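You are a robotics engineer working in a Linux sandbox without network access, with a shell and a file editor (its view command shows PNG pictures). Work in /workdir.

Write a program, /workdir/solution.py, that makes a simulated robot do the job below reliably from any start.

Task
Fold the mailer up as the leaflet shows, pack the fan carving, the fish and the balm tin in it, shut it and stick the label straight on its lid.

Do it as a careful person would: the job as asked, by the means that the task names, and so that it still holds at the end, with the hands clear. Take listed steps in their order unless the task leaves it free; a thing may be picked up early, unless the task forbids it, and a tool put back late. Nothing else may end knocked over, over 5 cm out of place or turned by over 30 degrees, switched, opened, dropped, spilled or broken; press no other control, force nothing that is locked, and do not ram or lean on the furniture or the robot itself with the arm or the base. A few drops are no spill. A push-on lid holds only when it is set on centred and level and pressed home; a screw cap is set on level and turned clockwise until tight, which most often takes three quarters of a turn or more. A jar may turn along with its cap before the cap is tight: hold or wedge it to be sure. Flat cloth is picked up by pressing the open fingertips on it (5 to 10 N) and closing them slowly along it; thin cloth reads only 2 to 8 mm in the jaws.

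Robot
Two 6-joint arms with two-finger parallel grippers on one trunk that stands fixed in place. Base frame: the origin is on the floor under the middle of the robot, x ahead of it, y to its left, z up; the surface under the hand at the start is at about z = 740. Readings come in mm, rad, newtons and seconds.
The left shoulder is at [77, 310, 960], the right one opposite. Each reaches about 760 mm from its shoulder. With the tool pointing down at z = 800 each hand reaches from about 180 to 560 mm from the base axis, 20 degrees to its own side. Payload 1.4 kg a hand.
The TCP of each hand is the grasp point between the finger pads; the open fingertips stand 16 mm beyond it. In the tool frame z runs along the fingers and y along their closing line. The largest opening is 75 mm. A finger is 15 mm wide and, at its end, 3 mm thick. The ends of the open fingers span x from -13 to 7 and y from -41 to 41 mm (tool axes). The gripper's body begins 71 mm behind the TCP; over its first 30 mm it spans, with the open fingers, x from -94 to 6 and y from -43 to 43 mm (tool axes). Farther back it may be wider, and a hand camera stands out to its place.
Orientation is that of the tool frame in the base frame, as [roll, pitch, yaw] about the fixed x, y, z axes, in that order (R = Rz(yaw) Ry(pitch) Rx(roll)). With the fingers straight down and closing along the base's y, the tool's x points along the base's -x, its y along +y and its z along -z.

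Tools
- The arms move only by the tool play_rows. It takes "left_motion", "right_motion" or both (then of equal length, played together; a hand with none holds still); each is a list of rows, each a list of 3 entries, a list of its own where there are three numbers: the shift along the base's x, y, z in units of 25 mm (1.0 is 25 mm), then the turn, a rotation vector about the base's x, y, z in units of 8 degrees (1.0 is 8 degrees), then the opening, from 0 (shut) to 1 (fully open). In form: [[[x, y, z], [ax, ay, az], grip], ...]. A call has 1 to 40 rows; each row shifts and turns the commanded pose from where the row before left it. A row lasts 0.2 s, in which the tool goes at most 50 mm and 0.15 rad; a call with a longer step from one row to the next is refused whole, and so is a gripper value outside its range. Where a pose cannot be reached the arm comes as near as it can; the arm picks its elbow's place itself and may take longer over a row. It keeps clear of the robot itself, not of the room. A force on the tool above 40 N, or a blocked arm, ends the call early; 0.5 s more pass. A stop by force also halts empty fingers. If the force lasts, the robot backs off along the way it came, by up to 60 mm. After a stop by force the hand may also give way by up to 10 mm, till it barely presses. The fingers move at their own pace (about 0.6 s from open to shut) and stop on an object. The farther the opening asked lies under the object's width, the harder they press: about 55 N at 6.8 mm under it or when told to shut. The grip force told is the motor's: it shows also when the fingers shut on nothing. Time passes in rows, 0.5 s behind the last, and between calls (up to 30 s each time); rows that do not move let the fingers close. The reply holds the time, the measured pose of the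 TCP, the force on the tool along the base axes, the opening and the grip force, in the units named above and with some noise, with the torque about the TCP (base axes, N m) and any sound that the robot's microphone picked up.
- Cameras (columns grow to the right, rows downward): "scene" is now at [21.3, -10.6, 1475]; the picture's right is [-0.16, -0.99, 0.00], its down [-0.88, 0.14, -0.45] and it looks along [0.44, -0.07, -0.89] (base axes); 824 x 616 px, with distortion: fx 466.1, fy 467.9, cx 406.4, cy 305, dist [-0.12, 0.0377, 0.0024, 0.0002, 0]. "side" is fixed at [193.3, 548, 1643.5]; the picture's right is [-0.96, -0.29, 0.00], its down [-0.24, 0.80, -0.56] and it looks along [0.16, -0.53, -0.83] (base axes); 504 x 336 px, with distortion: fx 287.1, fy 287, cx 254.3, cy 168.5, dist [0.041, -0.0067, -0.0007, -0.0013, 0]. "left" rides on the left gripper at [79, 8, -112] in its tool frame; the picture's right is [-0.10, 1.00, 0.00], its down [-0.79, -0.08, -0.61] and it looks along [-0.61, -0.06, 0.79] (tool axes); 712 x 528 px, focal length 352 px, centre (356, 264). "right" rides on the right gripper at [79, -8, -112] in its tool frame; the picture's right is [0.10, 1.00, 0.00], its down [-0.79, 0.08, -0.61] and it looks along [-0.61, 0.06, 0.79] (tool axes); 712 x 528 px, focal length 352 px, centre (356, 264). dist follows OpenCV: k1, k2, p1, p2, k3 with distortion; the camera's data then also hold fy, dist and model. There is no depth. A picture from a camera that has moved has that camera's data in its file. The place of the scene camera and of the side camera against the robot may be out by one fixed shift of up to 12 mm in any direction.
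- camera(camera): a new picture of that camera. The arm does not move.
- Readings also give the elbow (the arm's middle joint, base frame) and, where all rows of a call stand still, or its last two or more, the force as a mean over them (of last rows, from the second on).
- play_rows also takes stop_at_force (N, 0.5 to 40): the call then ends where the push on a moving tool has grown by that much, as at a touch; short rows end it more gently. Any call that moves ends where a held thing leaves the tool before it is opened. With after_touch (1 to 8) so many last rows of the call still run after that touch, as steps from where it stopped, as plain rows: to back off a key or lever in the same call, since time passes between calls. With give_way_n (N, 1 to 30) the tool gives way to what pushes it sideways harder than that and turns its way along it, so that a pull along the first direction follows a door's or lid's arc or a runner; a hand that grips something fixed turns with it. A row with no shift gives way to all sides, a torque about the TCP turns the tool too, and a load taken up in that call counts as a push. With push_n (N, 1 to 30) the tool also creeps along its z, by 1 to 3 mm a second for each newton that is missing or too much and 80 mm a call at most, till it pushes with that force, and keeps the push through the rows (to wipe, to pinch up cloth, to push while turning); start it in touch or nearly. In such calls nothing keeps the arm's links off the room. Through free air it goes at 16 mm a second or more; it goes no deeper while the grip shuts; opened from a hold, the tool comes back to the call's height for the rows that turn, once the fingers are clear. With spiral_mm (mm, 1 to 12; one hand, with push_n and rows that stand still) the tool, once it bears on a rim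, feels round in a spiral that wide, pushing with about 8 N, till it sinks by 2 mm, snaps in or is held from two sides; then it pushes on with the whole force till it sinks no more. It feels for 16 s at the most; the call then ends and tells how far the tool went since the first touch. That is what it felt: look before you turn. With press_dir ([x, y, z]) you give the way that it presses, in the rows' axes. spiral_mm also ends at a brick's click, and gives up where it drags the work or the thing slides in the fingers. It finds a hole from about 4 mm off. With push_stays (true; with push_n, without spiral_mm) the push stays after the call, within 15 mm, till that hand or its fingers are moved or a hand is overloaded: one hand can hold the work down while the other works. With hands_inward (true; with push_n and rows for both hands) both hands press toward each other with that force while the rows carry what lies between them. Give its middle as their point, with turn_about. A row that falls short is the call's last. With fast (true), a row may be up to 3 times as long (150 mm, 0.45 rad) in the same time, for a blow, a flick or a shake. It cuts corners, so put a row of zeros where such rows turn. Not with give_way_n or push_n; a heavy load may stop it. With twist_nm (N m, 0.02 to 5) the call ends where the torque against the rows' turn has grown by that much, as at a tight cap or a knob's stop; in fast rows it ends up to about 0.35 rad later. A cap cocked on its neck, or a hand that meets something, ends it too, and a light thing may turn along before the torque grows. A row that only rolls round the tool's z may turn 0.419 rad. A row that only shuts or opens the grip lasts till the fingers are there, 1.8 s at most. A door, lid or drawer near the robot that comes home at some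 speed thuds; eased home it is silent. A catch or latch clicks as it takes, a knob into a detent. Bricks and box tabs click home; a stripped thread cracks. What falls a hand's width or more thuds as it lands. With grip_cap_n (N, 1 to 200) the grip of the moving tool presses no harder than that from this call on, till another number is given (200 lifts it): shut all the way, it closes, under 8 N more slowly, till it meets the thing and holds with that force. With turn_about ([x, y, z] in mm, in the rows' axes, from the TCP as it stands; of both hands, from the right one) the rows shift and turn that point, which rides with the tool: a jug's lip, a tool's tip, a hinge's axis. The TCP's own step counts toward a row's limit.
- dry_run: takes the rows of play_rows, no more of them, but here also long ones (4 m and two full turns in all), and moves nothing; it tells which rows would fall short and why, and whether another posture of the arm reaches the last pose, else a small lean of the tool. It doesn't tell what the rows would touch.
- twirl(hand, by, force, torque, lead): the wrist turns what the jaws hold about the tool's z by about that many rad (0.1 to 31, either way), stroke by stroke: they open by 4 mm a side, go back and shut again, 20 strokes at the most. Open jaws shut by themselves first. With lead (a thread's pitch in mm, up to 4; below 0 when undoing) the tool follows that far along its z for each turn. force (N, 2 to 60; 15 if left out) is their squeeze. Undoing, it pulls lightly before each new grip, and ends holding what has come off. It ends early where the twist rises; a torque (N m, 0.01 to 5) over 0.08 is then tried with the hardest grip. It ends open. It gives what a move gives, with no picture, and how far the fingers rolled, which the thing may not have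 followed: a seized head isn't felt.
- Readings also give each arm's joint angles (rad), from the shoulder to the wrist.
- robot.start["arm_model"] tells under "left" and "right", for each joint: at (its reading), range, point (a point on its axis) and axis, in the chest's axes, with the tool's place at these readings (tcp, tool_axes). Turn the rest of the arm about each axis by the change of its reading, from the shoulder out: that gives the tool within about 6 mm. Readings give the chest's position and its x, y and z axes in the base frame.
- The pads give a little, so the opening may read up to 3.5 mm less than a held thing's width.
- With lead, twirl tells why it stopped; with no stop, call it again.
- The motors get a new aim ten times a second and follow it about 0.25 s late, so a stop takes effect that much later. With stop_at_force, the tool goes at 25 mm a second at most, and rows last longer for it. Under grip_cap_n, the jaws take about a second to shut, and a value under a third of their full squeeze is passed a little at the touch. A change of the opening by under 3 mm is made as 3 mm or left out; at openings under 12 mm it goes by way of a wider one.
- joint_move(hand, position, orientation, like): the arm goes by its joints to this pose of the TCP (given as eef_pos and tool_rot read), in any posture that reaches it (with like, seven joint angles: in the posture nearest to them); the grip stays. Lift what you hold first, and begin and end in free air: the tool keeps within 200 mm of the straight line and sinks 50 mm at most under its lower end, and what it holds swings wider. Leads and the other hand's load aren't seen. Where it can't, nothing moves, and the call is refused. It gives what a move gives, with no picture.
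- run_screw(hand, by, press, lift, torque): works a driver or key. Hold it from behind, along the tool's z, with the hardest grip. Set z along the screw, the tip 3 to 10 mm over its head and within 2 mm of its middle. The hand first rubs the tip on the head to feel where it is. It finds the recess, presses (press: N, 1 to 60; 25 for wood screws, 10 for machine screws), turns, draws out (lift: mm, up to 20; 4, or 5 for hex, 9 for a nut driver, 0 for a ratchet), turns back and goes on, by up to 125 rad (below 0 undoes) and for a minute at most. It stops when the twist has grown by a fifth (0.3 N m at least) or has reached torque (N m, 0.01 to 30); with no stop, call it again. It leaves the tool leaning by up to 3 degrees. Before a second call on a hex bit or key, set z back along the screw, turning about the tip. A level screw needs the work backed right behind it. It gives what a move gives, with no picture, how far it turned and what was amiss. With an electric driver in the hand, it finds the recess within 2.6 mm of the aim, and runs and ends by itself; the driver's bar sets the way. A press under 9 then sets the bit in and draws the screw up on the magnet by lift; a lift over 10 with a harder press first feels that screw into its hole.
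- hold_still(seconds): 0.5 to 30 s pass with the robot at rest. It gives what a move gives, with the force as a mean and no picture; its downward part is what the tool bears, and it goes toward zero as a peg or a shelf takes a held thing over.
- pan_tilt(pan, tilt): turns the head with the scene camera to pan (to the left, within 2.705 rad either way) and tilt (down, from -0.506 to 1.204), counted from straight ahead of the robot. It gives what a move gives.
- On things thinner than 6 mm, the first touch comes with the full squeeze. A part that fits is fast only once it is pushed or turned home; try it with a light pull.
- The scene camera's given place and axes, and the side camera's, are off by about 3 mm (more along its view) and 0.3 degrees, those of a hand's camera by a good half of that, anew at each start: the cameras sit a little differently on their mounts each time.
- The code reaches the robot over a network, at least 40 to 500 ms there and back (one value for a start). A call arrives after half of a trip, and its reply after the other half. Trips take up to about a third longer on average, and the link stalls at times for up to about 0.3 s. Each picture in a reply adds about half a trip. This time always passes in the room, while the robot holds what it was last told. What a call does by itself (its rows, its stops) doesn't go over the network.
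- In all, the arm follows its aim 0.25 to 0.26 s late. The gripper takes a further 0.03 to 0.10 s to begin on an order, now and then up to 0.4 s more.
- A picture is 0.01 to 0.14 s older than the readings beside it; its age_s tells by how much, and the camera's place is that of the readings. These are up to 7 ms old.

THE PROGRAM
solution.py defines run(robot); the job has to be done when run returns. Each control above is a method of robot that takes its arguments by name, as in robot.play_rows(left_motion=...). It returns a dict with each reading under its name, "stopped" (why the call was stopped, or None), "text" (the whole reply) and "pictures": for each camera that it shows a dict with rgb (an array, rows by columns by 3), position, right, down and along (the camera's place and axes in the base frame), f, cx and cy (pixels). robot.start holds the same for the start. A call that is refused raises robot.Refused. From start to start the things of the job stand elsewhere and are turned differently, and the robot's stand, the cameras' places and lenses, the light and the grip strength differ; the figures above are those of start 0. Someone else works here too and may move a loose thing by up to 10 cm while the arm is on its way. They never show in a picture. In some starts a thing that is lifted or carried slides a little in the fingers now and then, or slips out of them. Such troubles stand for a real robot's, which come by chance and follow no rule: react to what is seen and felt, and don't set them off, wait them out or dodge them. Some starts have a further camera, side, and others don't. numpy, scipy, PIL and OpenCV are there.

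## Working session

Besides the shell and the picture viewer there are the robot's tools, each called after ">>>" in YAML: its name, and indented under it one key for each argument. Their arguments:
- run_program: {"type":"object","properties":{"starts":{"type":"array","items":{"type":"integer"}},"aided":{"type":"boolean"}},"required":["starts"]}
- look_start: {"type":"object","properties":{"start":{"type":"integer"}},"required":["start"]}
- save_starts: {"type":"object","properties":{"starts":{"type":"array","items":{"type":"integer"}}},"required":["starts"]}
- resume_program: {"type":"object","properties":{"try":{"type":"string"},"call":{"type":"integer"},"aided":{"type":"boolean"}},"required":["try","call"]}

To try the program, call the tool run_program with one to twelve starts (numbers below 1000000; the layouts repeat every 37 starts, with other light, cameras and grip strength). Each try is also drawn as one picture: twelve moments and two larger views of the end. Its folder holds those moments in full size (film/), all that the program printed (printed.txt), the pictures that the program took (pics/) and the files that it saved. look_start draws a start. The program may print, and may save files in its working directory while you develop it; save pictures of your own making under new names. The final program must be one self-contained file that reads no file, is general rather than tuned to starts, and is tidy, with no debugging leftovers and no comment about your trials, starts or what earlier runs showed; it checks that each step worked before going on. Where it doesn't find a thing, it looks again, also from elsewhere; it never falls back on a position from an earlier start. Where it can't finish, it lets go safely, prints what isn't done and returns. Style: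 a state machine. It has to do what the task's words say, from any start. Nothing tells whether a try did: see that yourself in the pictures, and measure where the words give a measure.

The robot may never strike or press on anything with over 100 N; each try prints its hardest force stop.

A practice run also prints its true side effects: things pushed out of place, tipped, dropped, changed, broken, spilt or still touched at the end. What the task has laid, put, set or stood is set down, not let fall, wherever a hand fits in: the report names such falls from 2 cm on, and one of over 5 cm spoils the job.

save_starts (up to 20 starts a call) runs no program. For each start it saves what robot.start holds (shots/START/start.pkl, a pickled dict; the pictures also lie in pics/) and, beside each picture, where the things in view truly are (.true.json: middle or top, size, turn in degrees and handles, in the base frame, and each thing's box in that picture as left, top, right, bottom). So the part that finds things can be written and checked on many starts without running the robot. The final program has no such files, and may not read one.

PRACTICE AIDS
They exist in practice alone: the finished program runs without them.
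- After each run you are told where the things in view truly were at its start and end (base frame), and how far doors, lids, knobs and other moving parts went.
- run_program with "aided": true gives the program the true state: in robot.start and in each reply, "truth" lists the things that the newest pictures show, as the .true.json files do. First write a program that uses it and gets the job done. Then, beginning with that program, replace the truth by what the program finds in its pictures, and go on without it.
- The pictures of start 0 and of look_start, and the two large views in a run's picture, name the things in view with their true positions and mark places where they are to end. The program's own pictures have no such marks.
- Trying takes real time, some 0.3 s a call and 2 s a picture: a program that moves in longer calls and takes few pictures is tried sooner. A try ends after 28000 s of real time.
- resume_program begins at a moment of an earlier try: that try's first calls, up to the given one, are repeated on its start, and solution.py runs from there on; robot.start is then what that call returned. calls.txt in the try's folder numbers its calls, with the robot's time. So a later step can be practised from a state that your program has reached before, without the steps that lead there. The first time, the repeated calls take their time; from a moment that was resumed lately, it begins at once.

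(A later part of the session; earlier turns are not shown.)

```bash
cd /workdir && cat src/f_moves.py
```

```text
# ---------------------------------------------------------------- moves by touch

NO_PUSH = (0, 0, 0)


def press_down(hand, force, against=(0, 0), height=CARD):
    """Set the fingertips on what lies under them and leave them pressing."""
    hand.sweep([dict(z=height + 9), dict(z=height - 1, speed=4), dict(push=(0, 0, 3 - force)),
                dict(push=(*against, 3 - force))])


def touch_down(hand, height=0.0, reach=9, force=-np.inf):
    """Lower the working point till it stays behind its command and feels a force; give the height at which it rests."""
    hand.sweep([dict(z=height + 14), dict(z=height + 7, speed=4)])
    lag = hand.miss()[2]
    for depth in np.arange(1, reach, 1.3):
        hand.go(z=height - lag - depth, speed=3)
        if hand.miss()[2] > lag + 1.2 and hand.force[2] > force:
            return hand.where()[2]
    raise Failed('nothing was felt under the fingers')


def pinch(hand, what, thinnest=1.0, thickest=4.5, **change):
    hand.go(gap=0, **change)
    if not thinnest < hand.gap < thickest:
        hand.go(settle=3)
    if not thinnest < hand.gap < thickest:
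        raise Failed(f'the {what} is not between the fingers')


def let_go(hand):
    """Set down what a hand carries, open its fingers and draw them out of whatever they are at."""
    hand.take_stance()
    while hand.laden and hand.gap > 10 and hand.miss()[2] < 4:
        hand.go(z=hand.stance['z'] - 6, gap=0)
    hand.laden = False
    hand.sweep([dict(gap=0 if hand.has_label else min(hand.gap + 16, WIDEST))], settle=3, grip_cap_n=200)
    ways = [dict(z=max(hand.stance['z'] + 70, 150)), dict(w=min(hand.stance['w'] + 140, 450))]
    for way in ways[::-1] if abs(hand.axes[1, 2]) > 0.85 else ways:
        with suppress(Failed):
            hand.go(speed=12, **way)


# ---------------------------------------------------------------- moves for the flat blank

HALF_DEPTH, WALL = 61.5, 73.0
EAR_HINGE, EAR = 95.0, 57.5
SIDE_HINGE, SIDE_EDGE, ROLL_HINGE, TAB = 98.2, 250.0, 175.0, 3.0


def drag(hands, box, goal):
    """Slide the flat blank to a goal under the fingertips of both hands."""
    for hand in hands:
        hand.fly(box, u=0, w=135, z=45, gap=30)
        touch_down(hand, CARD)
        hand.go(push=(0, 0, -5))
        spot = hand.mirror * [0, 135, 0]
        way = (goal.world(spot) - box.world(spot)) @ goal.axes * hand.mirror
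        hand.stance['push'] = way * 6 / max(np.linalg.norm(way), 8) - [0, 0, 5]
    for share in 0.1, 0.4, 0.7, 1, 1, 1, 1:
        for hand in hands:
            lack = np.r_[np.clip(0.35 * hand.miss()[:2], -2, 2), np.clip(0.5 * (15 - hand.force[2]), -4, 3)]
            hand.stance['push'] = hand.stance['push'] - lack
        hands[0].carry(box.toward(goal, share), both=True)
    for hand in hands:
        u, w, _ = hand.where()
        hand.go(u=u, w=w, push=(0, 0, -4))
    for hand in hands:
        hand.sweep([dict(push=NO_PUSH), dict(z=10), dict(z=60)])


def on_arc(key, hinge, angle, radius, height=CARD / 2, force=0.0, lead=0.0, **rest):
    """The stance on a flap that is folded up by an angle, pushing toward its hinge and leading round it."""
    away, up = np.sign(hinge) * np.array([key == 'u', key == 'w', 0]), np.array([0, 0, 1])
    push = -(force * cos(angle) + lead * sin(angle)) * away + (lead * cos(angle) - force * sin(angle)) * up
    return {key: hinge + np.sign(hinge) * radius * cos(angle), 'z': height + radius * sin(angle), 'push': push, **rest}


def feel_edge(hand, edge):
    """Slide a fingertip along the table till it stops at a flap's edge; give that edge and the table's height."""
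    hand.go(w=edge + 7, z=20, push=NO_PUSH)
    table = touch_down(hand)
    hand.go(w=edge, z=hand.stance['z'] - 0.8, push=(0, -14, 0), speed=1)
    while hand.where()[2] < table + 0.8 and hand.stance['z'] < table + 4:
        hand.go(z=hand.stance['z'] + 0.9, settle=1)
    return np.clip(hand.where()[1], edge - 5, edge + 4), table


def lift_by_edge(hand, hinge, edge, angle, force=16, dip=0):
    """Raise a flat flap by the friction of a fingertip against its edge, and let it spring back.

    Up to the angle dip the hand turns with the flap, so that its other finger keeps the hinge down.
    """
    edge, table = feel_edge(hand, edge)
    hand.sweep([dict(w=edge, push=(0, -force, 0))]
               + [on_arc('w', hinge, a, edge - hinge, table + 1.5, force + min(a / 4, 2), speed=1 if a < 8 else 3 + a / 6,
                         roll=hand.stance['roll'] - min(a, np.interp(a, (25, 60), (dip, 0))))
                  for a in np.r_[5, 8, np.linspace(13, angle, 9)]])
    hand.go(speed=8, **on_arc('w', hinge, angle - 6, edge - hinge + 12, table))
    return table


def start_side(hand, box, force):
    """Bend a side's inner wall up so far that a finger gets under it."""
    hand.fly(box, u=-30, w=SIDE_EDGE, z=70, roll=4, gap=73, finger=OUTER)
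    hand.go(u=next((u for u in range(-44, 0, 8) if hand.reaches(u=u - 4, z=-12)), 0), z=45)
    lift_by_edge(hand, ROLL_HINGE, SIDE_EDGE + TAB * (hand.stance['u'] < -10), 85, force, dip=9)
    hand.go(u=-20, w=205, z=105)


def crease_ear(hand, box, u, angle):
    """Fold an ear, from the angle that it has, so far over its flat wall that it springs back to upright."""
    hand.fly(box, u=u, w=160, z=80, roll=4, pitch=-14 * (u < 0), gap=60, finger=OUTER)
    table = lift_by_edge(hand, EAR_HINGE, EAR_HINGE + EAR, 68) if angle < 20 else 1
    hand.sweep([dict(w=160, z=50, roll=15, gap=30), dict(w=158, z=table + 4, roll=22)]
               + [dict(w=w, z=z, speed=8) for w, z in ((140, table + 6), (128, 16), (112, 28), (95, 38))])
    hand.sweep([on_arc('w', EAR_HINGE, a, 41, roll=25, gap=20) for a in (115, 140, 158, 172)], speed=10,
               settle=20 if hand.name == 'left' else 8)
    hand.sweep([on_arc('w', EAR_HINGE, a, 44) for a in (130, 100, 75)] + [dict(z=90, w=130, roll=10)], speed=16)


# ---------------------------------------------------------------- moves for the walls

def on_back_ear(wall, pitch, up=37, out=30, floor=0):
    """The stance on a back ear, so far up its wall and out from it; wall and floor slope by these angles."""
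    height = 2 * HALF_DEPTH * sin(floor) + up * sin(wall) + out * cos(wall)
    return dict(u=HALF_DEPTH * (2 * cos(floor) - 1) + up * cos(wall) - out * sin(wall),
                z=height + CARD / 2 - FINGERTIP_HALF_WIDTH * abs(sin(pitch)), pitch=pitch)


def grip_back_ear(hand, box, wall, pitch):
    hand.fly(box, w=EAR_HINGE + 3, gap=40, **on_back_ear(wall, pitch, up=60 + wall / 3, out=90))
    hand.sweep([dict(speed=16, **on_back_ear(wall, pitch)), dict(w=EAR_HINGE)])
    pinch(hand, 'back ear')


def turn_back_wall(hand, start, end):
    """Take the back wall, by its gripped ear, from one pair of wall and floor slopes to another."""
    lean = hand.stance['pitch'] - start[0]
    hand.sweep([on_back_ear(wall, wall + lean, floor=floor) for wall, floor in np.linspace(start, end, 12)], settle=1)
    if hand.gap < 0.8:
        raise Failed('the back ear has slipped from the fingers')


def leave_back_ear(hand):
    hand.go(gap=35)
    hand.sweep([on_back_ear(40, 0, up=70, out=75), dict(u=0, w=170, z=150, pitch=10)])


def tip_box(hand):
    """Tip the box by its back ear over its front wall, which the other hand holds down, and so crease that wall."""
    press_down(hand.other, 12)
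    turn_back_wall(hand, (41, 1), (88, 68))
    turn_back_wall(hand, (88, 68), (58, 30))
    hand.other.sweep([dict(push=NO_PUSH), dict(z=55)])
    turn_back_wall(hand, (58, 30), (41, 1))


def raise_front_wall(hand, rest):
    """Take the front wall's raised edge on a pad, push the wall upright and pinch it."""
    depth = min(WALL * sin(rest) - 13, 25)

    def by_edge(angle):
        return on_arc('u', -HALF_DEPTH, angle, WALL, CARD / 2 - depth + np.interp(angle, (28, 60), (0, 4)),
                      3 * cos(angle), (angle - rest) / 15, gap=np.interp(angle, (40, 85), (74, 20)))

    hand.sweep([dict(u=-138, gap=74, finger=INNER, speed=25), dict(z=22, speed=14)]
               + [by_edge(angle) for angle in np.linspace(rest, 90, 9)], speed=8)
    hand.go(z=40, roll=-1, pitch=28, gap=16, push=(3.5, 0, -1), speed=8)
    pinch(hand, 'front wall', 1, 6, u=-HALF_DEPTH + 2, finger=MIDDLE, push=NO_PUSH, settle=2)


def pin_front_ear(hand, heading, slack):
    """Lower the fingers that hold the back ear over the front ear. Tells whether that went in between them."""
    hand.sweep([dict(heading=heading, w=EAR_HINGE + 30 * sin(heading), **on_back_ear(70, 32))]
               + [on_back_ear(wall, wall - 42) for wall in (80, 90)] + [dict(push=(-3, 0, -10))], speed=12, settle=1)
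    lag, force = hand.miss(), hand.force[2]
    for pitch in 52, 55, 57, 59, 61, 63:
        hand.go(settle=1, **on_back_ear(90, pitch))
        if hand.miss()[2] - lag[2] + (hand.force[2] - force) / 4 > 3:
            break
    return pitch > 56 and hand.miss()[0] - lag[0] < slack


def on_inner_wall(outer, bend, radius=45, off=3, **rest):
    """The stance on a side's inner wall when the outer wall slopes and the inner is bent by these angles."""
    slopes = np.array([outer, outer + bend / 2, outer + bend, outer + bend - 90])
    lengths = np.array([WALL, 6.9, radius, off])
    return dict(w=SIDE_HINGE + lengths @ cos(slopes), z=CARD / 2 + lengths @ sin(slopes), **rest)


def lift_side(hand, box, outer, bend):
    """Pinch a side's bent inner wall and draw the outer wall up by it, so that it stays half raised."""
    edge = on_inner_wall(outer, bend, 75, 0)['w']
    hand.fly(box, u=-15, w=edge + 32, z=115, roll=35, pitch=12, gap=70, finger=OUTER)
    hand.sweep([dict(w=max(edge + beyond, 206), z=z) for beyond, z in ((32, 75), (16, 31), (0, 17), (-17, 14))]
               + [on_inner_wall(outer, 55 - outer, off=1)], speed=14)
    hand.go(gap=0, settle=1)
    if hand.gap > 1:
        hand.sweep([on_inner_wall(outer, 90 - roll - outer, off=0, finger=MIDDLE, roll=roll, pitch=12 + outer / 5)
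                    for outer, roll in np.linspace((10, 29), (80, -12), 8)], speed=16, settle=3)
    hand.go(gap=40, finger=MIDDLE)
    hand.sweep([dict(w=hand.stance['w'] + 20, z=170), dict(w=235, z=150, roll=30)])


def astride_side(outer, bend):
    """The stance with the inner fingertip on a side's inner wall and the outer one behind its outer wall."""
    stance = on_inner_wall(outer, bend, np.interp(bend, (30, 62, 100), (22, 40, 50)), finger=INNER)
    beside = np.interp(bend, (62, 100, 125, 155), (3, 10, 10, 3))
    out = SIDE_HINGE + 58 * cos(outer) + beside * sin(outer) - stance['w']
    down = stance['z'] - 58 * sin(outer) + beside * cos(outer)
    roll = np.clip(np.degrees(np.arctan2(down, out)), 3, 50)
    pitch = np.interp(outer, (50, 88), (15, np.interp(bend, (62, 100), (32, 42))))
    gap = np.clip(min(out / cos(roll), (stance['z'] - 16) / sin(roll)), 30, 74)
    return dict(stance, u=np.interp(pitch, (15, 32), (-5, 5)), roll=roll, pitch=pitch, gap=gap)


def roll_side(hand, box, outer, bend):
    """Lead a half raised side over the ears and take it between the fingers."""
    first, over = astride_side(outer, bend), (88, np.clip(bend, 62, 85))
    slope = 75 - first['roll']
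    before = dict(first, w=first['w'] + 65 * cos(slope), z=first['z'] + 65 * sin(slope))
    hand.fly(box, **dict(before, z=155))
    hand.sweep([dict(before, speed=20)] + [astride_side(*pair) for pair in np.linspace((outer, bend), over, 7)],
               speed=12)
    hand.sweep([astride_side(*pair) for pair in np.linspace(over, (89, 155), 9)], speed=10)


def squeeze_side(hand):
    """Shut the fingers on a straddled side. Tells whether both its walls are between them."""
    for _ in range(4):
        hand.go(w=EAR_HINGE, z=25, gap=0, settle=3)
        if hand.gap < 9.8:
            break
        hand.go(gap=hand.gap + 4)
    return 6.5 < hand.gap < 15


def press_side(hand):
    """Press a squeezed side's tabs home with the palm. Tells whether they clicked, or hold the wall off the finger."""
    hand.clicks = 0
    hand.sweep([dict(gap=0)], settle=2, grip_cap_n=2)
    hand.sweep([dict(z=18, push=(0, 0, -force)) for force in (0, 5, 10, 15, 20, 22, 24)], settle=4)
    for force in np.arange(27, 52, 3):
        if np.linalg.norm(hand.force) > (29 if hand.clicks else 32.5):
            break
        hand.go(push=(0, 0, -force), settle=4)
    hand.go(settle=8)
    hand.sweep([dict(push=(0, 0, -12)), dict(push=NO_PUSH)])
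    hand.sweep([dict(gap=28), dict(z=27, speed=3)], settle=2, grip_cap_n=200)
    hand.go(gap=20, w=EAR_HINGE - 1, settle=3)
    return hand.clicks > 0 or hand.squeeze < 0.7


def lock_side(hand):
    """Shut a straddled side and leave it. Tells whether it is locked."""
    hand.sweep([dict(finger=MIDDLE, u=u, w=101 - gap / 2, gap=gap, roll=0, z=25) for u, gap in ((15, 28), (21, 22))],
               speed=10)
    locked = any(squeeze_side(hand) and press_side(hand) for _ in range(4))
    hand.go(gap=26 if locked else 60, settle=2)
    hand.sweep([dict(z=40), dict(u=5, z=110, pitch=30), dict(u=-35, pitch=18), dict(u=-50, w=190, z=125)], speed=16)
    return locked


def hold_side(hand, box):
    """Take a locked side between the fingers, not so hard that its tabs are wedged out."""
    hand.fly(box, u=-25, w=EAR_HINGE, z=115, pitch=18, gap=34)
    hand.sweep([dict(z=42)], speed=16, grip_cap_n=22)
    pinch(hand, 'side of the box', 7, 12, settle=3)


def leave_side(hand):
    hand.go(gap=26, push=NO_PUSH, settle=2)
    hand.sweep([dict(z=105, u=-35), dict(z=125, u=-50, w=190)], grip_cap_n=200)
```

```bash
cd /workdir && cat src/h_job.py
```

```text
# ---------------------------------------------------------------- what the robot knows of the work

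SURVEY = [dict(u=10, w=60, z=130, heading=20, pitch=-10), dict(u=20, w=110, z=110, heading=85),
          dict(u=10, w=70, z=70, heading=100, roll=-20), dict(u=30, w=120, z=80, heading=65, pitch=20),
          dict(u=20, w=110, z=90, heading=40, roll=25), dict(u=10, w=90, z=80, roll=35),
          dict(u=30, w=50, z=70, pitch=15), dict(u=10, w=0, z=70, heading=-30, roll=-10, pitch=-15)]
# For each kind of hinge: the least angle that will do once it is creased, the usual one, and the largest.
CREASED = {'inner': (22, 30, 140), 'ear': (78, 90, 120), 'front': (19, 28, 92), 'back': (0, 41, 60),
           'outer': (19, 30, 70), 'tuck': (52, 68, 110), 'wing': (85, 100, 135), 'lid': (86, 90, 92)}


class Bench:
    """The two hands, and the mailer's place and folds as last seen."""

    def __init__(self, robot):
        self.robot = robot
        self.left, self.right = self.hands = [Hand(robot, name, robot.start) for name in ('left', 'right')]
        self.left.other, self.right.other = self.right, self.left
        self.box = self.lane = self.scene_pose = None
        self.folds = dict.fromkeys(PANELS, 0.0)

    def park(self):
        for hand in self.hands:
            hand.park()

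    def scene(self):
        view = View(self.robot.camera(camera='scene')['pictures']['scene'])
        if self.scene_pose:
            view.place, view.axes = self.scene_pose
        return view

    def locate_blank(self):
        view = self.scene()
        rough = search_blank(view, self.box, 130, 40, cell=3.0)
        if len(settle_view(view, rough, (8, 4, 3), [30, 30, 0, 0, 0, 5])[0]) < 80:
            raise Failed('the blank is not in sight')
        place, axes = self.scene_pose
        back = axes @ view.axes.T
        self.box = Frame(*(place + back @ (rough.origin - view.place))[:2], rough.yaw + turn_of(back)[2])

    def survey(self, hand):
        """Learn an arm's errors from its camera's pictures of the blank."""
        sightings, misses, before = [], [], self.box
        for stance in SURVEY:
            hand.fly(Frame(np.clip(self.box.x, 310, 380), self.box.y), **stance)
            view = hand.look()
            hide_shut_fingers(view, hand.side)
            carry_view(view, search_blank(view, self.box, 60, 12, blur=2), self.box)
            if len(settle_view(view, self.box, (15, 8, 4, 3), [30, 30, 30, 8, 8, 8])[0]) > 40:
                sightings.append((view, view.place, view.axes))
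                misses = fit_arm(hand, sightings)
        if sum(miss < 5 for miss in misses) < 5:
            raise Failed(f'the {hand.name} hand\'s pictures of the blank do not agree')
        hand.chain.tip = FINGERTIP + np.median([see_fingertips(view) for view, _, _ in sightings], 0)
        hand.fly(self.box, u=0, w=80, z=50, gap=8)
        hand.chain.tip[2] += touch_down(hand, CARD) - CARD + 0.5
        hand.sweep([dict(z=20), dict(z=160, w=100)])
        hand.park()
        self.locate_blank()
        if not self.box.near(before, 2, 1):
            raise Failed('the blank has moved')

    def locate(self, *hands):
        """Find the mailer anew; the stances of the given hands, which are at it, go along. Gives the sight of it."""
        edges = Edges(self.scene(), self.box)
        edges.locate(self.folds)
        self.box = edges.frame
        for hand in hands:
            if not hand.frame.near(self.box, 25, 10):
                raise Failed('the mailer has moved')
            hand.frame = self.box
        return edges

    def measure(self, *groups, hand=None):
        """Find the mailer and the angles of some groups of hinges, with the help of a hand's camera if given."""
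        sights = [self.locate()]
        if hand:
            sights.append(Edges(hand.look(), self.box, 3))
            sights[1].search(self.folds, 4, 0.7, 1.2)
        self.fit(sights, groups)

    def fit(self, sights, groups, reluctance=0.5):
        for names in groups:
            choices = {name: [self.folds[name], *np.arange(0, CREASED[name.split()[-1]][2], 1.5 * len(names)**2)]
                       for name in names}
            self.folds.update(fit_hinges(sights, self.folds, choices, reluctance))

    def overviews(self):
        """Sights of the mailer with the hands clear: from the scene camera, then from each hand's camera."""
        yield Edges(self.scene(), self.box)
        for hand in self.hands:
            hand.fly(Frame(0, self.lane), u=370, w=260, z=220, heading=90, pitch=30, gap=0 if hand.has_label else 74)
            view = hand.look()
            hand.park()
            yield Edges(view, self.box)

    def reassess(self, doubtful):
        """Find the mailer by the panels that are not in doubt, then the angles of the doubtful hinges."""
        for edges in self.overviews():
            with suppress(Failed):
                edges.locate({**self.folds, **dict.fromkeys(doubtful, np.nan)})
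                self.fit([edges], [doubtful], reluctance=7)
            with suppress(Failed):
                edges.locate(self.folds)
                self.box = edges.frame
                return
        raise Failed('the mailer is not in sight')

    def creased(self, name):
        return self.folds[name] >= CREASED[name.split()[-1]][0]

    def until_creased(self, name, tries, hand=None):
        """Give out tries till a hinge is seen to stay folded far enough."""
        for attempt in tries:
            if self.creased(name):
                return
            yield attempt
            self.folds[name] = CREASED[name.split()[-1]][1]
            self.measure([name], hand=hand)
        if not self.creased(name):
            raise Failed(f'the {name} hinge does not stay folded')

    def seek(self, hand, name, ground, swing):
        """Look for a thing on a hand's side with the scene camera, then with that hand's camera."""
        region = Frame(450, self.lane + 200 * hand.side)
        spot = see_thing(self.scene(), name, region, ground, 330, swing)
        for w, heading in (330, 0), (240, 25), (400, -15):
            if spot is None:
                hand.fly(Frame(0, self.lane), u=290, w=w, z=200, heading=heading, gap=74)
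                spot = see_thing(hand.look(), name, region, ground, 330, swing)
        return spot

    def slide_box(self, x, y):
        """Take the box by its left side to a place, and keep hold of it."""
        hold_side(self.left, self.box)
        self.box = Frame(x, y)
        self.left.carry(self.box)

    def bring_box(self, x, y):
        if not self.box.near(Frame(x, y), 18, 5):
            self.slide_box(x, y)
            leave_side(self.left)
            self.locate()

    def locked(self, hand):
        return self.folds[hand.name + ' outer'] > 83

    def spring_back(self, doubtful=()):
        """Note the angles to which the flaps return when no hand holds them."""
        if 'left outer' in doubtful and self.locked(self.left):
            edges = Edges(self.scene(), self.box)
            unrolled = {'front': 50, 'back': 40, 'left outer': 50, 'left top': 0, 'left inner': 100}
            self.folds = max(self.folds, {**self.folds, **unrolled}, key=lambda folds: edges.find(folds)[0])
        limits = {'right wing': 100} if self.locked(self.left) else {'front': 50, 'back': 40}
        self.folds.update({name: min(self.folds[name], limit) for name, limit in limits.items()})
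        for hand in self.hands:
            if not self.locked(hand):
                self.folds[hand.name + ' inner'] += self.folds[hand.name + ' top']
                self.folds[hand.name + ' top'] = 0

    def fold_side(self, hand):
        outer, top, inner = (f'{hand.name} {part}' for part in ('outer', 'top', 'inner'))
        for _ in range(3):
            for _ in self.until_creased(outer, range(3)):
                lift_side(hand, self.box, self.folds[outer], self.folds[inner])
            roll_side(hand, self.box, self.folds[outer], self.folds[inner])
            self.folds.update({outer: 90, top: 85, inner: 95})
            if lock_side(hand):
                return
            self.folds.update({outer: 50, top: 0, inner: 115})
            self.measure([outer, inner])
        raise Failed(f'the {hand.name} side does not lock')


# ---------------------------------------------------------------- the state machine

# The hinges whose angles are in doubt when a state breaks off.
AT_STAKE = {'raise_back': ['back'], 'raise_front': ['back'], 'pin_ears': ['back'], 'crease_tuck': ['tuck'],
            'lock_left_side': ['left outer', 'left inner'], 'lock_right_side': ['right outer', 'right inner'],
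            'shut_lid': ['lid', 'tuck']}


class Job(Bench):
    """The states of the job. Each does one step, checks it, and gives the state that follows."""

    def __init__(self, robot):
        super().__init__(robot)
        self.packed, self.labelled, self.setbacks, self.broken_off = set(), False, 0, None

    def advance(self, state):
        try:
            return state()
        except (Failed, self.robot.Refused) as trouble:
            print(f'Setback in {state.__name__}: {trouble}')
            self.setbacks += 1
            if state != self.recover:
                self.broken_off = state.__name__
            return self.recover if self.setbacks < 12 else self.finish

    def find_blank(self):
        """Find the blank, and take the scene camera's sight of it as the measure of all places."""
        self.park()
        for pan, tilt in (-0.1, 1.08), (-0.4, 1.0), (0.3, 1.0):
            self.robot.pan_tilt(pan=pan, tilt=tilt)
            view = self.scene()
            self.box = search_blank(view, Frame(350, 400 * pan), 240, 60, cell=3.0)
            if len(settle_view(view, self.box, (8, 4, 3), [30, 30, 8, 0.3, 0.3, 5])[0]) > 110:
                self.scene_pose, self.lane = (view.place, view.axes), self.box.y
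                return self.survey_arms
        raise Failed('the blank is not in sight')

    def survey_arms(self):
        for hand in self.hands:
            if not hand.surveyed:
                self.survey(hand)
                hand.surveyed = True
        return self.square_blank

    def square_blank(self):
        """Lay the blank square to the robot, where both hands reach all its flaps."""
        goal = Frame(np.clip(self.box.x, 303, 345), self.lane + 5)
        for _ in range(4):
            if not self.box.near(goal, 15, 5):
                drag(self.hands, self.box, goal)
                self.box = goal
                self.locate()
        if not self.box.near(goal, 30, 10):
            raise Failed('the blank does not slide')
        return self.crease_flaps

    def crease_flaps(self):
        """Crease the inner wall and the ears of each side while the other hand holds the blank down."""
        for hand in self.right, self.left:
            holder = hand.other
            inner, front, back = (f'{hand.name} {flap}' for flap in ('inner', 'front ear', 'back ear'))
            if all(map(self.creased, (inner, front, back))):
                continue
            hand.fly(self.box, u=0, w=200, z=110)
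            holder.fly(self.box, u=-15, w=48, z=90, heading=85, pitch=30, gap=74)
            press_down(holder, 20, (0, -4))
            self.locate()
            for force in self.until_creased(inner, (15, 18, 12) * 2, hand):
                start_side(hand, self.box, force)
            for _ in self.until_creased(front, range(4), hand):
                crease_ear(hand, self.box, -84, self.folds[front])
            hand.go(u=0, w=170, z=105, pitch=0)
            holder.sweep([dict(push=NO_PUSH), dict(z=20), dict(u=45)])
            press_down(holder, 20, (0, -4))
            self.locate()
            for _ in self.until_creased(back, range(4), hand):
                crease_ear(hand, self.box, 88, self.folds[back])
            holder.sweep([dict(push=NO_PUSH), dict(z=90), dict(w=120), dict(w=180, z=130, heading=20, pitch=0)])
        return self.raise_back

    def raise_back(self):
        """Lift the back wall by its left ear, and hand it over to the right hand."""
        left, right, wall = self.left, self.right, self.folds['back']
        self.locate()
        grip_back_ear(left, self.box, wall, max(6, wall - 30))
        turn_back_wall(left, (wall, 0), (max(wall, 20), 2))
        self.box = Frame(np.clip(self.box.x, 345, 374), self.lane + 10)
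        left.carry(self.box)
        turn_back_wall(left, (max(wall, 20), 2), (42, 1))
        self.folds['back'] = 41
        self.locate()
        grip_back_ear(right, self.box, 41, 3)
        leave_back_ear(left)
        self.box = Frame(378, self.lane + 20)
        right.carry(self.box)
        right.sweep([dict(push=(5, 0, 0))] * 4 + [dict(push=NO_PUSH)])
        return self.raise_front

    def raise_front(self):
        self.locate()
        self.left.fly(self.box, u=-102, w=60, z=100, heading=90, pitch=16, gap=30)
        if self.folds['front']:
            self.measure(['front'], hand=self.left)
        for _ in self.until_creased('front', range(3), self.left):
            tip_box(self.right)
        self.right.go(push=(-2, 0, -8), speed=3, **on_back_ear(45, 7))
        self.folds['back'] = 45
        self.locate(self.left)
        raise_front_wall(self.left, self.folds['front'])
        self.folds['front'] = 88
        return self.pin_ears

    def pin_ears(self):
        """Take both right ears in the right hand, which so holds the front and the back wall upright."""
        left, right = self.left, self.right
        self.locate(right)
        right.go(push=NO_PUSH)
        turn_back_wall(right, (45, 0), (70, 0))
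        self.folds['back'] = 89
        for heading, slack in (0, 4.5), (2.5, 4.5), (-2.5, 4.5), (1, 7), (-1.5, 10), (-4.5, 20), (4.5, 20):
            if pin_front_ear(right, heading, slack):
                left.go(gap=24, settle=2)
                self.measure(['front'], hand=left)
                if self.folds['front'] > 85:
                    break
                left.go(gap=0)
            right.sweep([dict(push=NO_PUSH, **on_back_ear(88, 46)), on_back_ear(70, 32)], speed=12)
        else:
            raise Failed('the front ear does not go between the fingers')
        left.go(gap=40)
        left.sweep([dict(z=110), dict(w=150, z=130, gap=0)])
        self.measure(['front'])
        if self.folds['front'] < 80:
            raise Failed('the front wall does not stand')
        return self.lock_left_side

    def lock_left_side(self):
        self.fold_side(self.left)
        self.folds.update(front=89.5, back=89.5)
        self.right.go(gap=16, push=NO_PUSH)
        self.right.sweep([dict(u=20, z=90, pitch=42), dict(u=-15, w=200, z=150, pitch=12)])
        return self.lock_right_side

    def lock_right_side(self):
        self.locate()
        self.slide_box(378, self.lane + 90)
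        self.left.go(push=(0, 0, -10))
        self.locate()
        self.fold_side(self.right)
        self.right.park()
        leave_side(self.left)
        return self.pack

    def pack(self):
        self.locate()
        self.bring_box(350, max(self.lane + 20, -110))
        self.park()
        spots = {name: self.seek(self.left, name, BOARD, 180) for name in GOODS if name not in self.packed}
        for name, spot in spots.items():
            if spot is None:
                raise Failed(f'the {name} is not in sight')
            if not self.holds(spot):
                self.fetch(name, spot)
            self.packed.add(name)
        return self.check_packing

    def holds(self, spot):
        return all(np.abs(self.box.local(spot.origin)[:2]) < (HALF_DEPTH, EAR_HINGE))

    def fetch(self, name, spot):
        """Take a thing that was seen at a frame, after a closer look, and lay it in the box."""
        hand = self.left
        for _ in range(4):
            flip = (spot.yaw + 25) % 180 - 25 - spot.yaw
            hold = GOODS[name][1] * cos(flip)
            hover(hand, name, spot.moved(0, 0, flip))
            seen = see_thing(hand.look(), name, spot, BOARD, 120, 20)
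            if seen and seen.near(spot, 25, 15):
                straddle(hand, seen.moved(0, 0, flip), hold)
                spot, seen = seen, see_thing(hand.look(), name, seen, BOARD, 120, 20) or seen
                if seen.near(spot, 12, 10):
                    pick(hand, name)
                    self.locate()
                    return lay(hand, name, self.box, hold)
            if seen is None:
                break
            spot = seen
        raise Failed(f'the {name} is not where it was')

    def check_packing(self):
        self.park()
        view = self.locate().view
        for name in GOODS:
            spot = see_thing(view, name, self.box.moved(80, 150, 0), CARD, 330, 180)
            if spot and not self.holds(spot):
                self.packed.remove(name)
                raise Failed(f'the {name} is not in the box')
        self.bring_box(352, np.clip(self.lane + 60, -45, 20))
        return self.crease_tuck

    def crease_tuck(self):
        """Crease the tuck flap while the left hand holds the lid."""
        left, right = self.left, self.right
        hold_lid(left, self.box)
        left.go(push=(-2, 0, -5))
        self.locate()
        for _ in self.until_creased('tuck', range(3)):
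            if self.folds['tuck'] < 25:
                start_tuck(right, self.box)
                self.folds['tuck'] = 35
                self.locate()
            fold_tuck(right, self.box, 0, 127, w=16, force=6)
            right.go(settle=5)
            leave_tuck(right)
        return self.crease_wings

    def crease_wings(self):
        """Crease the right wing, and hold the lid by it for the left one."""
        left, right = self.left, self.right
        fold_wing(right, self.box)
        self.folds['right wing'] = 175
        right.go(push=(-1, 0, -9))
        if not left.parked:
            left.go(gap=30, push=NO_PUSH)
            left.go(w=190, z=165)
        self.locate()
        fold_wing(left, self.box)
        left.go(settle=3)
        for hand in self.hands:
            leave_wing(hand)
            self.folds[hand.name + ' wing'] = CREASED['wing'][1]
        self.locate()
        return self.shut_lid

    def shut_lid(self):
        right, lid = self.right, self.folds['lid']
        if lid < 60:
            fold_tuck(right, self.box, lid, 110, w=5, force=3)
            lower_lid(right, lid)
        else:
            right.fly(self.box, u=-10, w=5, z=170, heading=90, pitch=42, gap=70, finger=OUTER)
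        press_lid(right)
        self.park()
        self.folds.update(lid=90, tuck=90)
        self.measure(['lid'])
        if not self.creased('lid'):
            raise Failed('the lid does not stay shut')
        return self.fetch_label

    def fetch_label(self):
        right = self.right
        label = self.seek(right, 'label', FEEDER, 45)
        if label is None:
            raise Failed('the label is not in sight')
        if self.holds(label):
            reach_label(self.left, label)
            return self.press_label
        right.fly(label, u=-70, w=0, z=120, heading=90, roll=-55, gap=16)
        label = see_thing(right.look(), 'label', label, FEEDER, 30, 15)
        if label is None:
            raise Failed('the label is not where it was')
        take_label(right, label)
        return self.stick_label

    def stick_label(self):
        """See how the label hangs in the fingers, and lay it straight on the lid."""
        left, right = self.left, self.right
        self.locate()
        spot = self.box.moved(*LABEL_PLACE)
        right.fly(spot, u=-15, w=0, z=165, heading=90, roll=-60)
        hanging = spot.moved(12, 0, 0).sloped(146, 33)
        label = (see_thing(self.scene(), 'label', hanging, 0, 20, 20)
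                 or see_thing(right.look(), 'label', hanging, 0, 20, 20))
        if label is None:
            right.has_label = False
            raise Failed('the label is not in the fingers')
        lay_label(right, spot.moved(0, 0, hanging.yaw - label.yaw).moved(0, -hanging.local(label.origin)[1], 0))
        reach_label(left, spot)
        free_label(right)
        right.park()
        return self.press_label

    def press_label(self):
        rub_label(self.left)
        self.park()
        label = see_thing(self.locate().view, 'label', self.box, LID_TOP, 70, 30)
        if label is None:
            raise Failed('the label is not on the lid')
        self.labelled = label.near(self.box.moved(*LABEL_PLACE), 20, 8)
        return self.finish

    def recover(self):
        """Clear the hands, see how far the mailer is folded, and go on from there."""
        for hand in self.hands:
            if not hand.parked:
                let_go(hand)
        self.park()
        if not self.scene_pose:
            return self.find_blank
        if not self.right.surveyed:
            self.locate_blank()
            return self.survey_arms
        doubtful = AT_STAKE.get(self.broken_off, [])
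        self.spring_back(doubtful)
        self.reassess(doubtful)
        self.spring_back()
        if not self.locked(self.left):
            return self.square_blank if self.broken_off in ('square_blank', 'crease_flaps') else self.raise_back
        for done, state in ((self.locked(self.right), self.lock_right_side), (len(self.packed) == len(GOODS), self.pack),
                            (self.folds['tuck'] > 25, self.check_packing), (self.creased('right wing'), self.crease_tuck),
                            (self.creased('left wing'), self.crease_wings), (self.creased('lid'), self.shut_lid)):
            if not done:
                return state
        return self.stick_label if self.right.has_label else self.fetch_label

    def finish(self):
        for hand in self.hands:
            if not hand.parked:
                with suppress(Failed, self.robot.Refused):
                    let_go(hand)
                    hand.park()
        steps = {'folding the mailer': all(map(self.locked, self.hands)),
                 **{f'packing the {name}': name in self.packed for name in GOODS},
                 'shutting the lid': self.creased('lid'), 'sticking the label on straight': self.labelled}
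        undone = [step for step, done in steps.items() if not done]
        print('Not done: ' + ', '.join(undone) if undone else 'The mailer is packed, shut and labelled.')


def run(robot):
    job = Job(robot)
    state = job.find_blank
    while state:
        state = job.advance(state)
```

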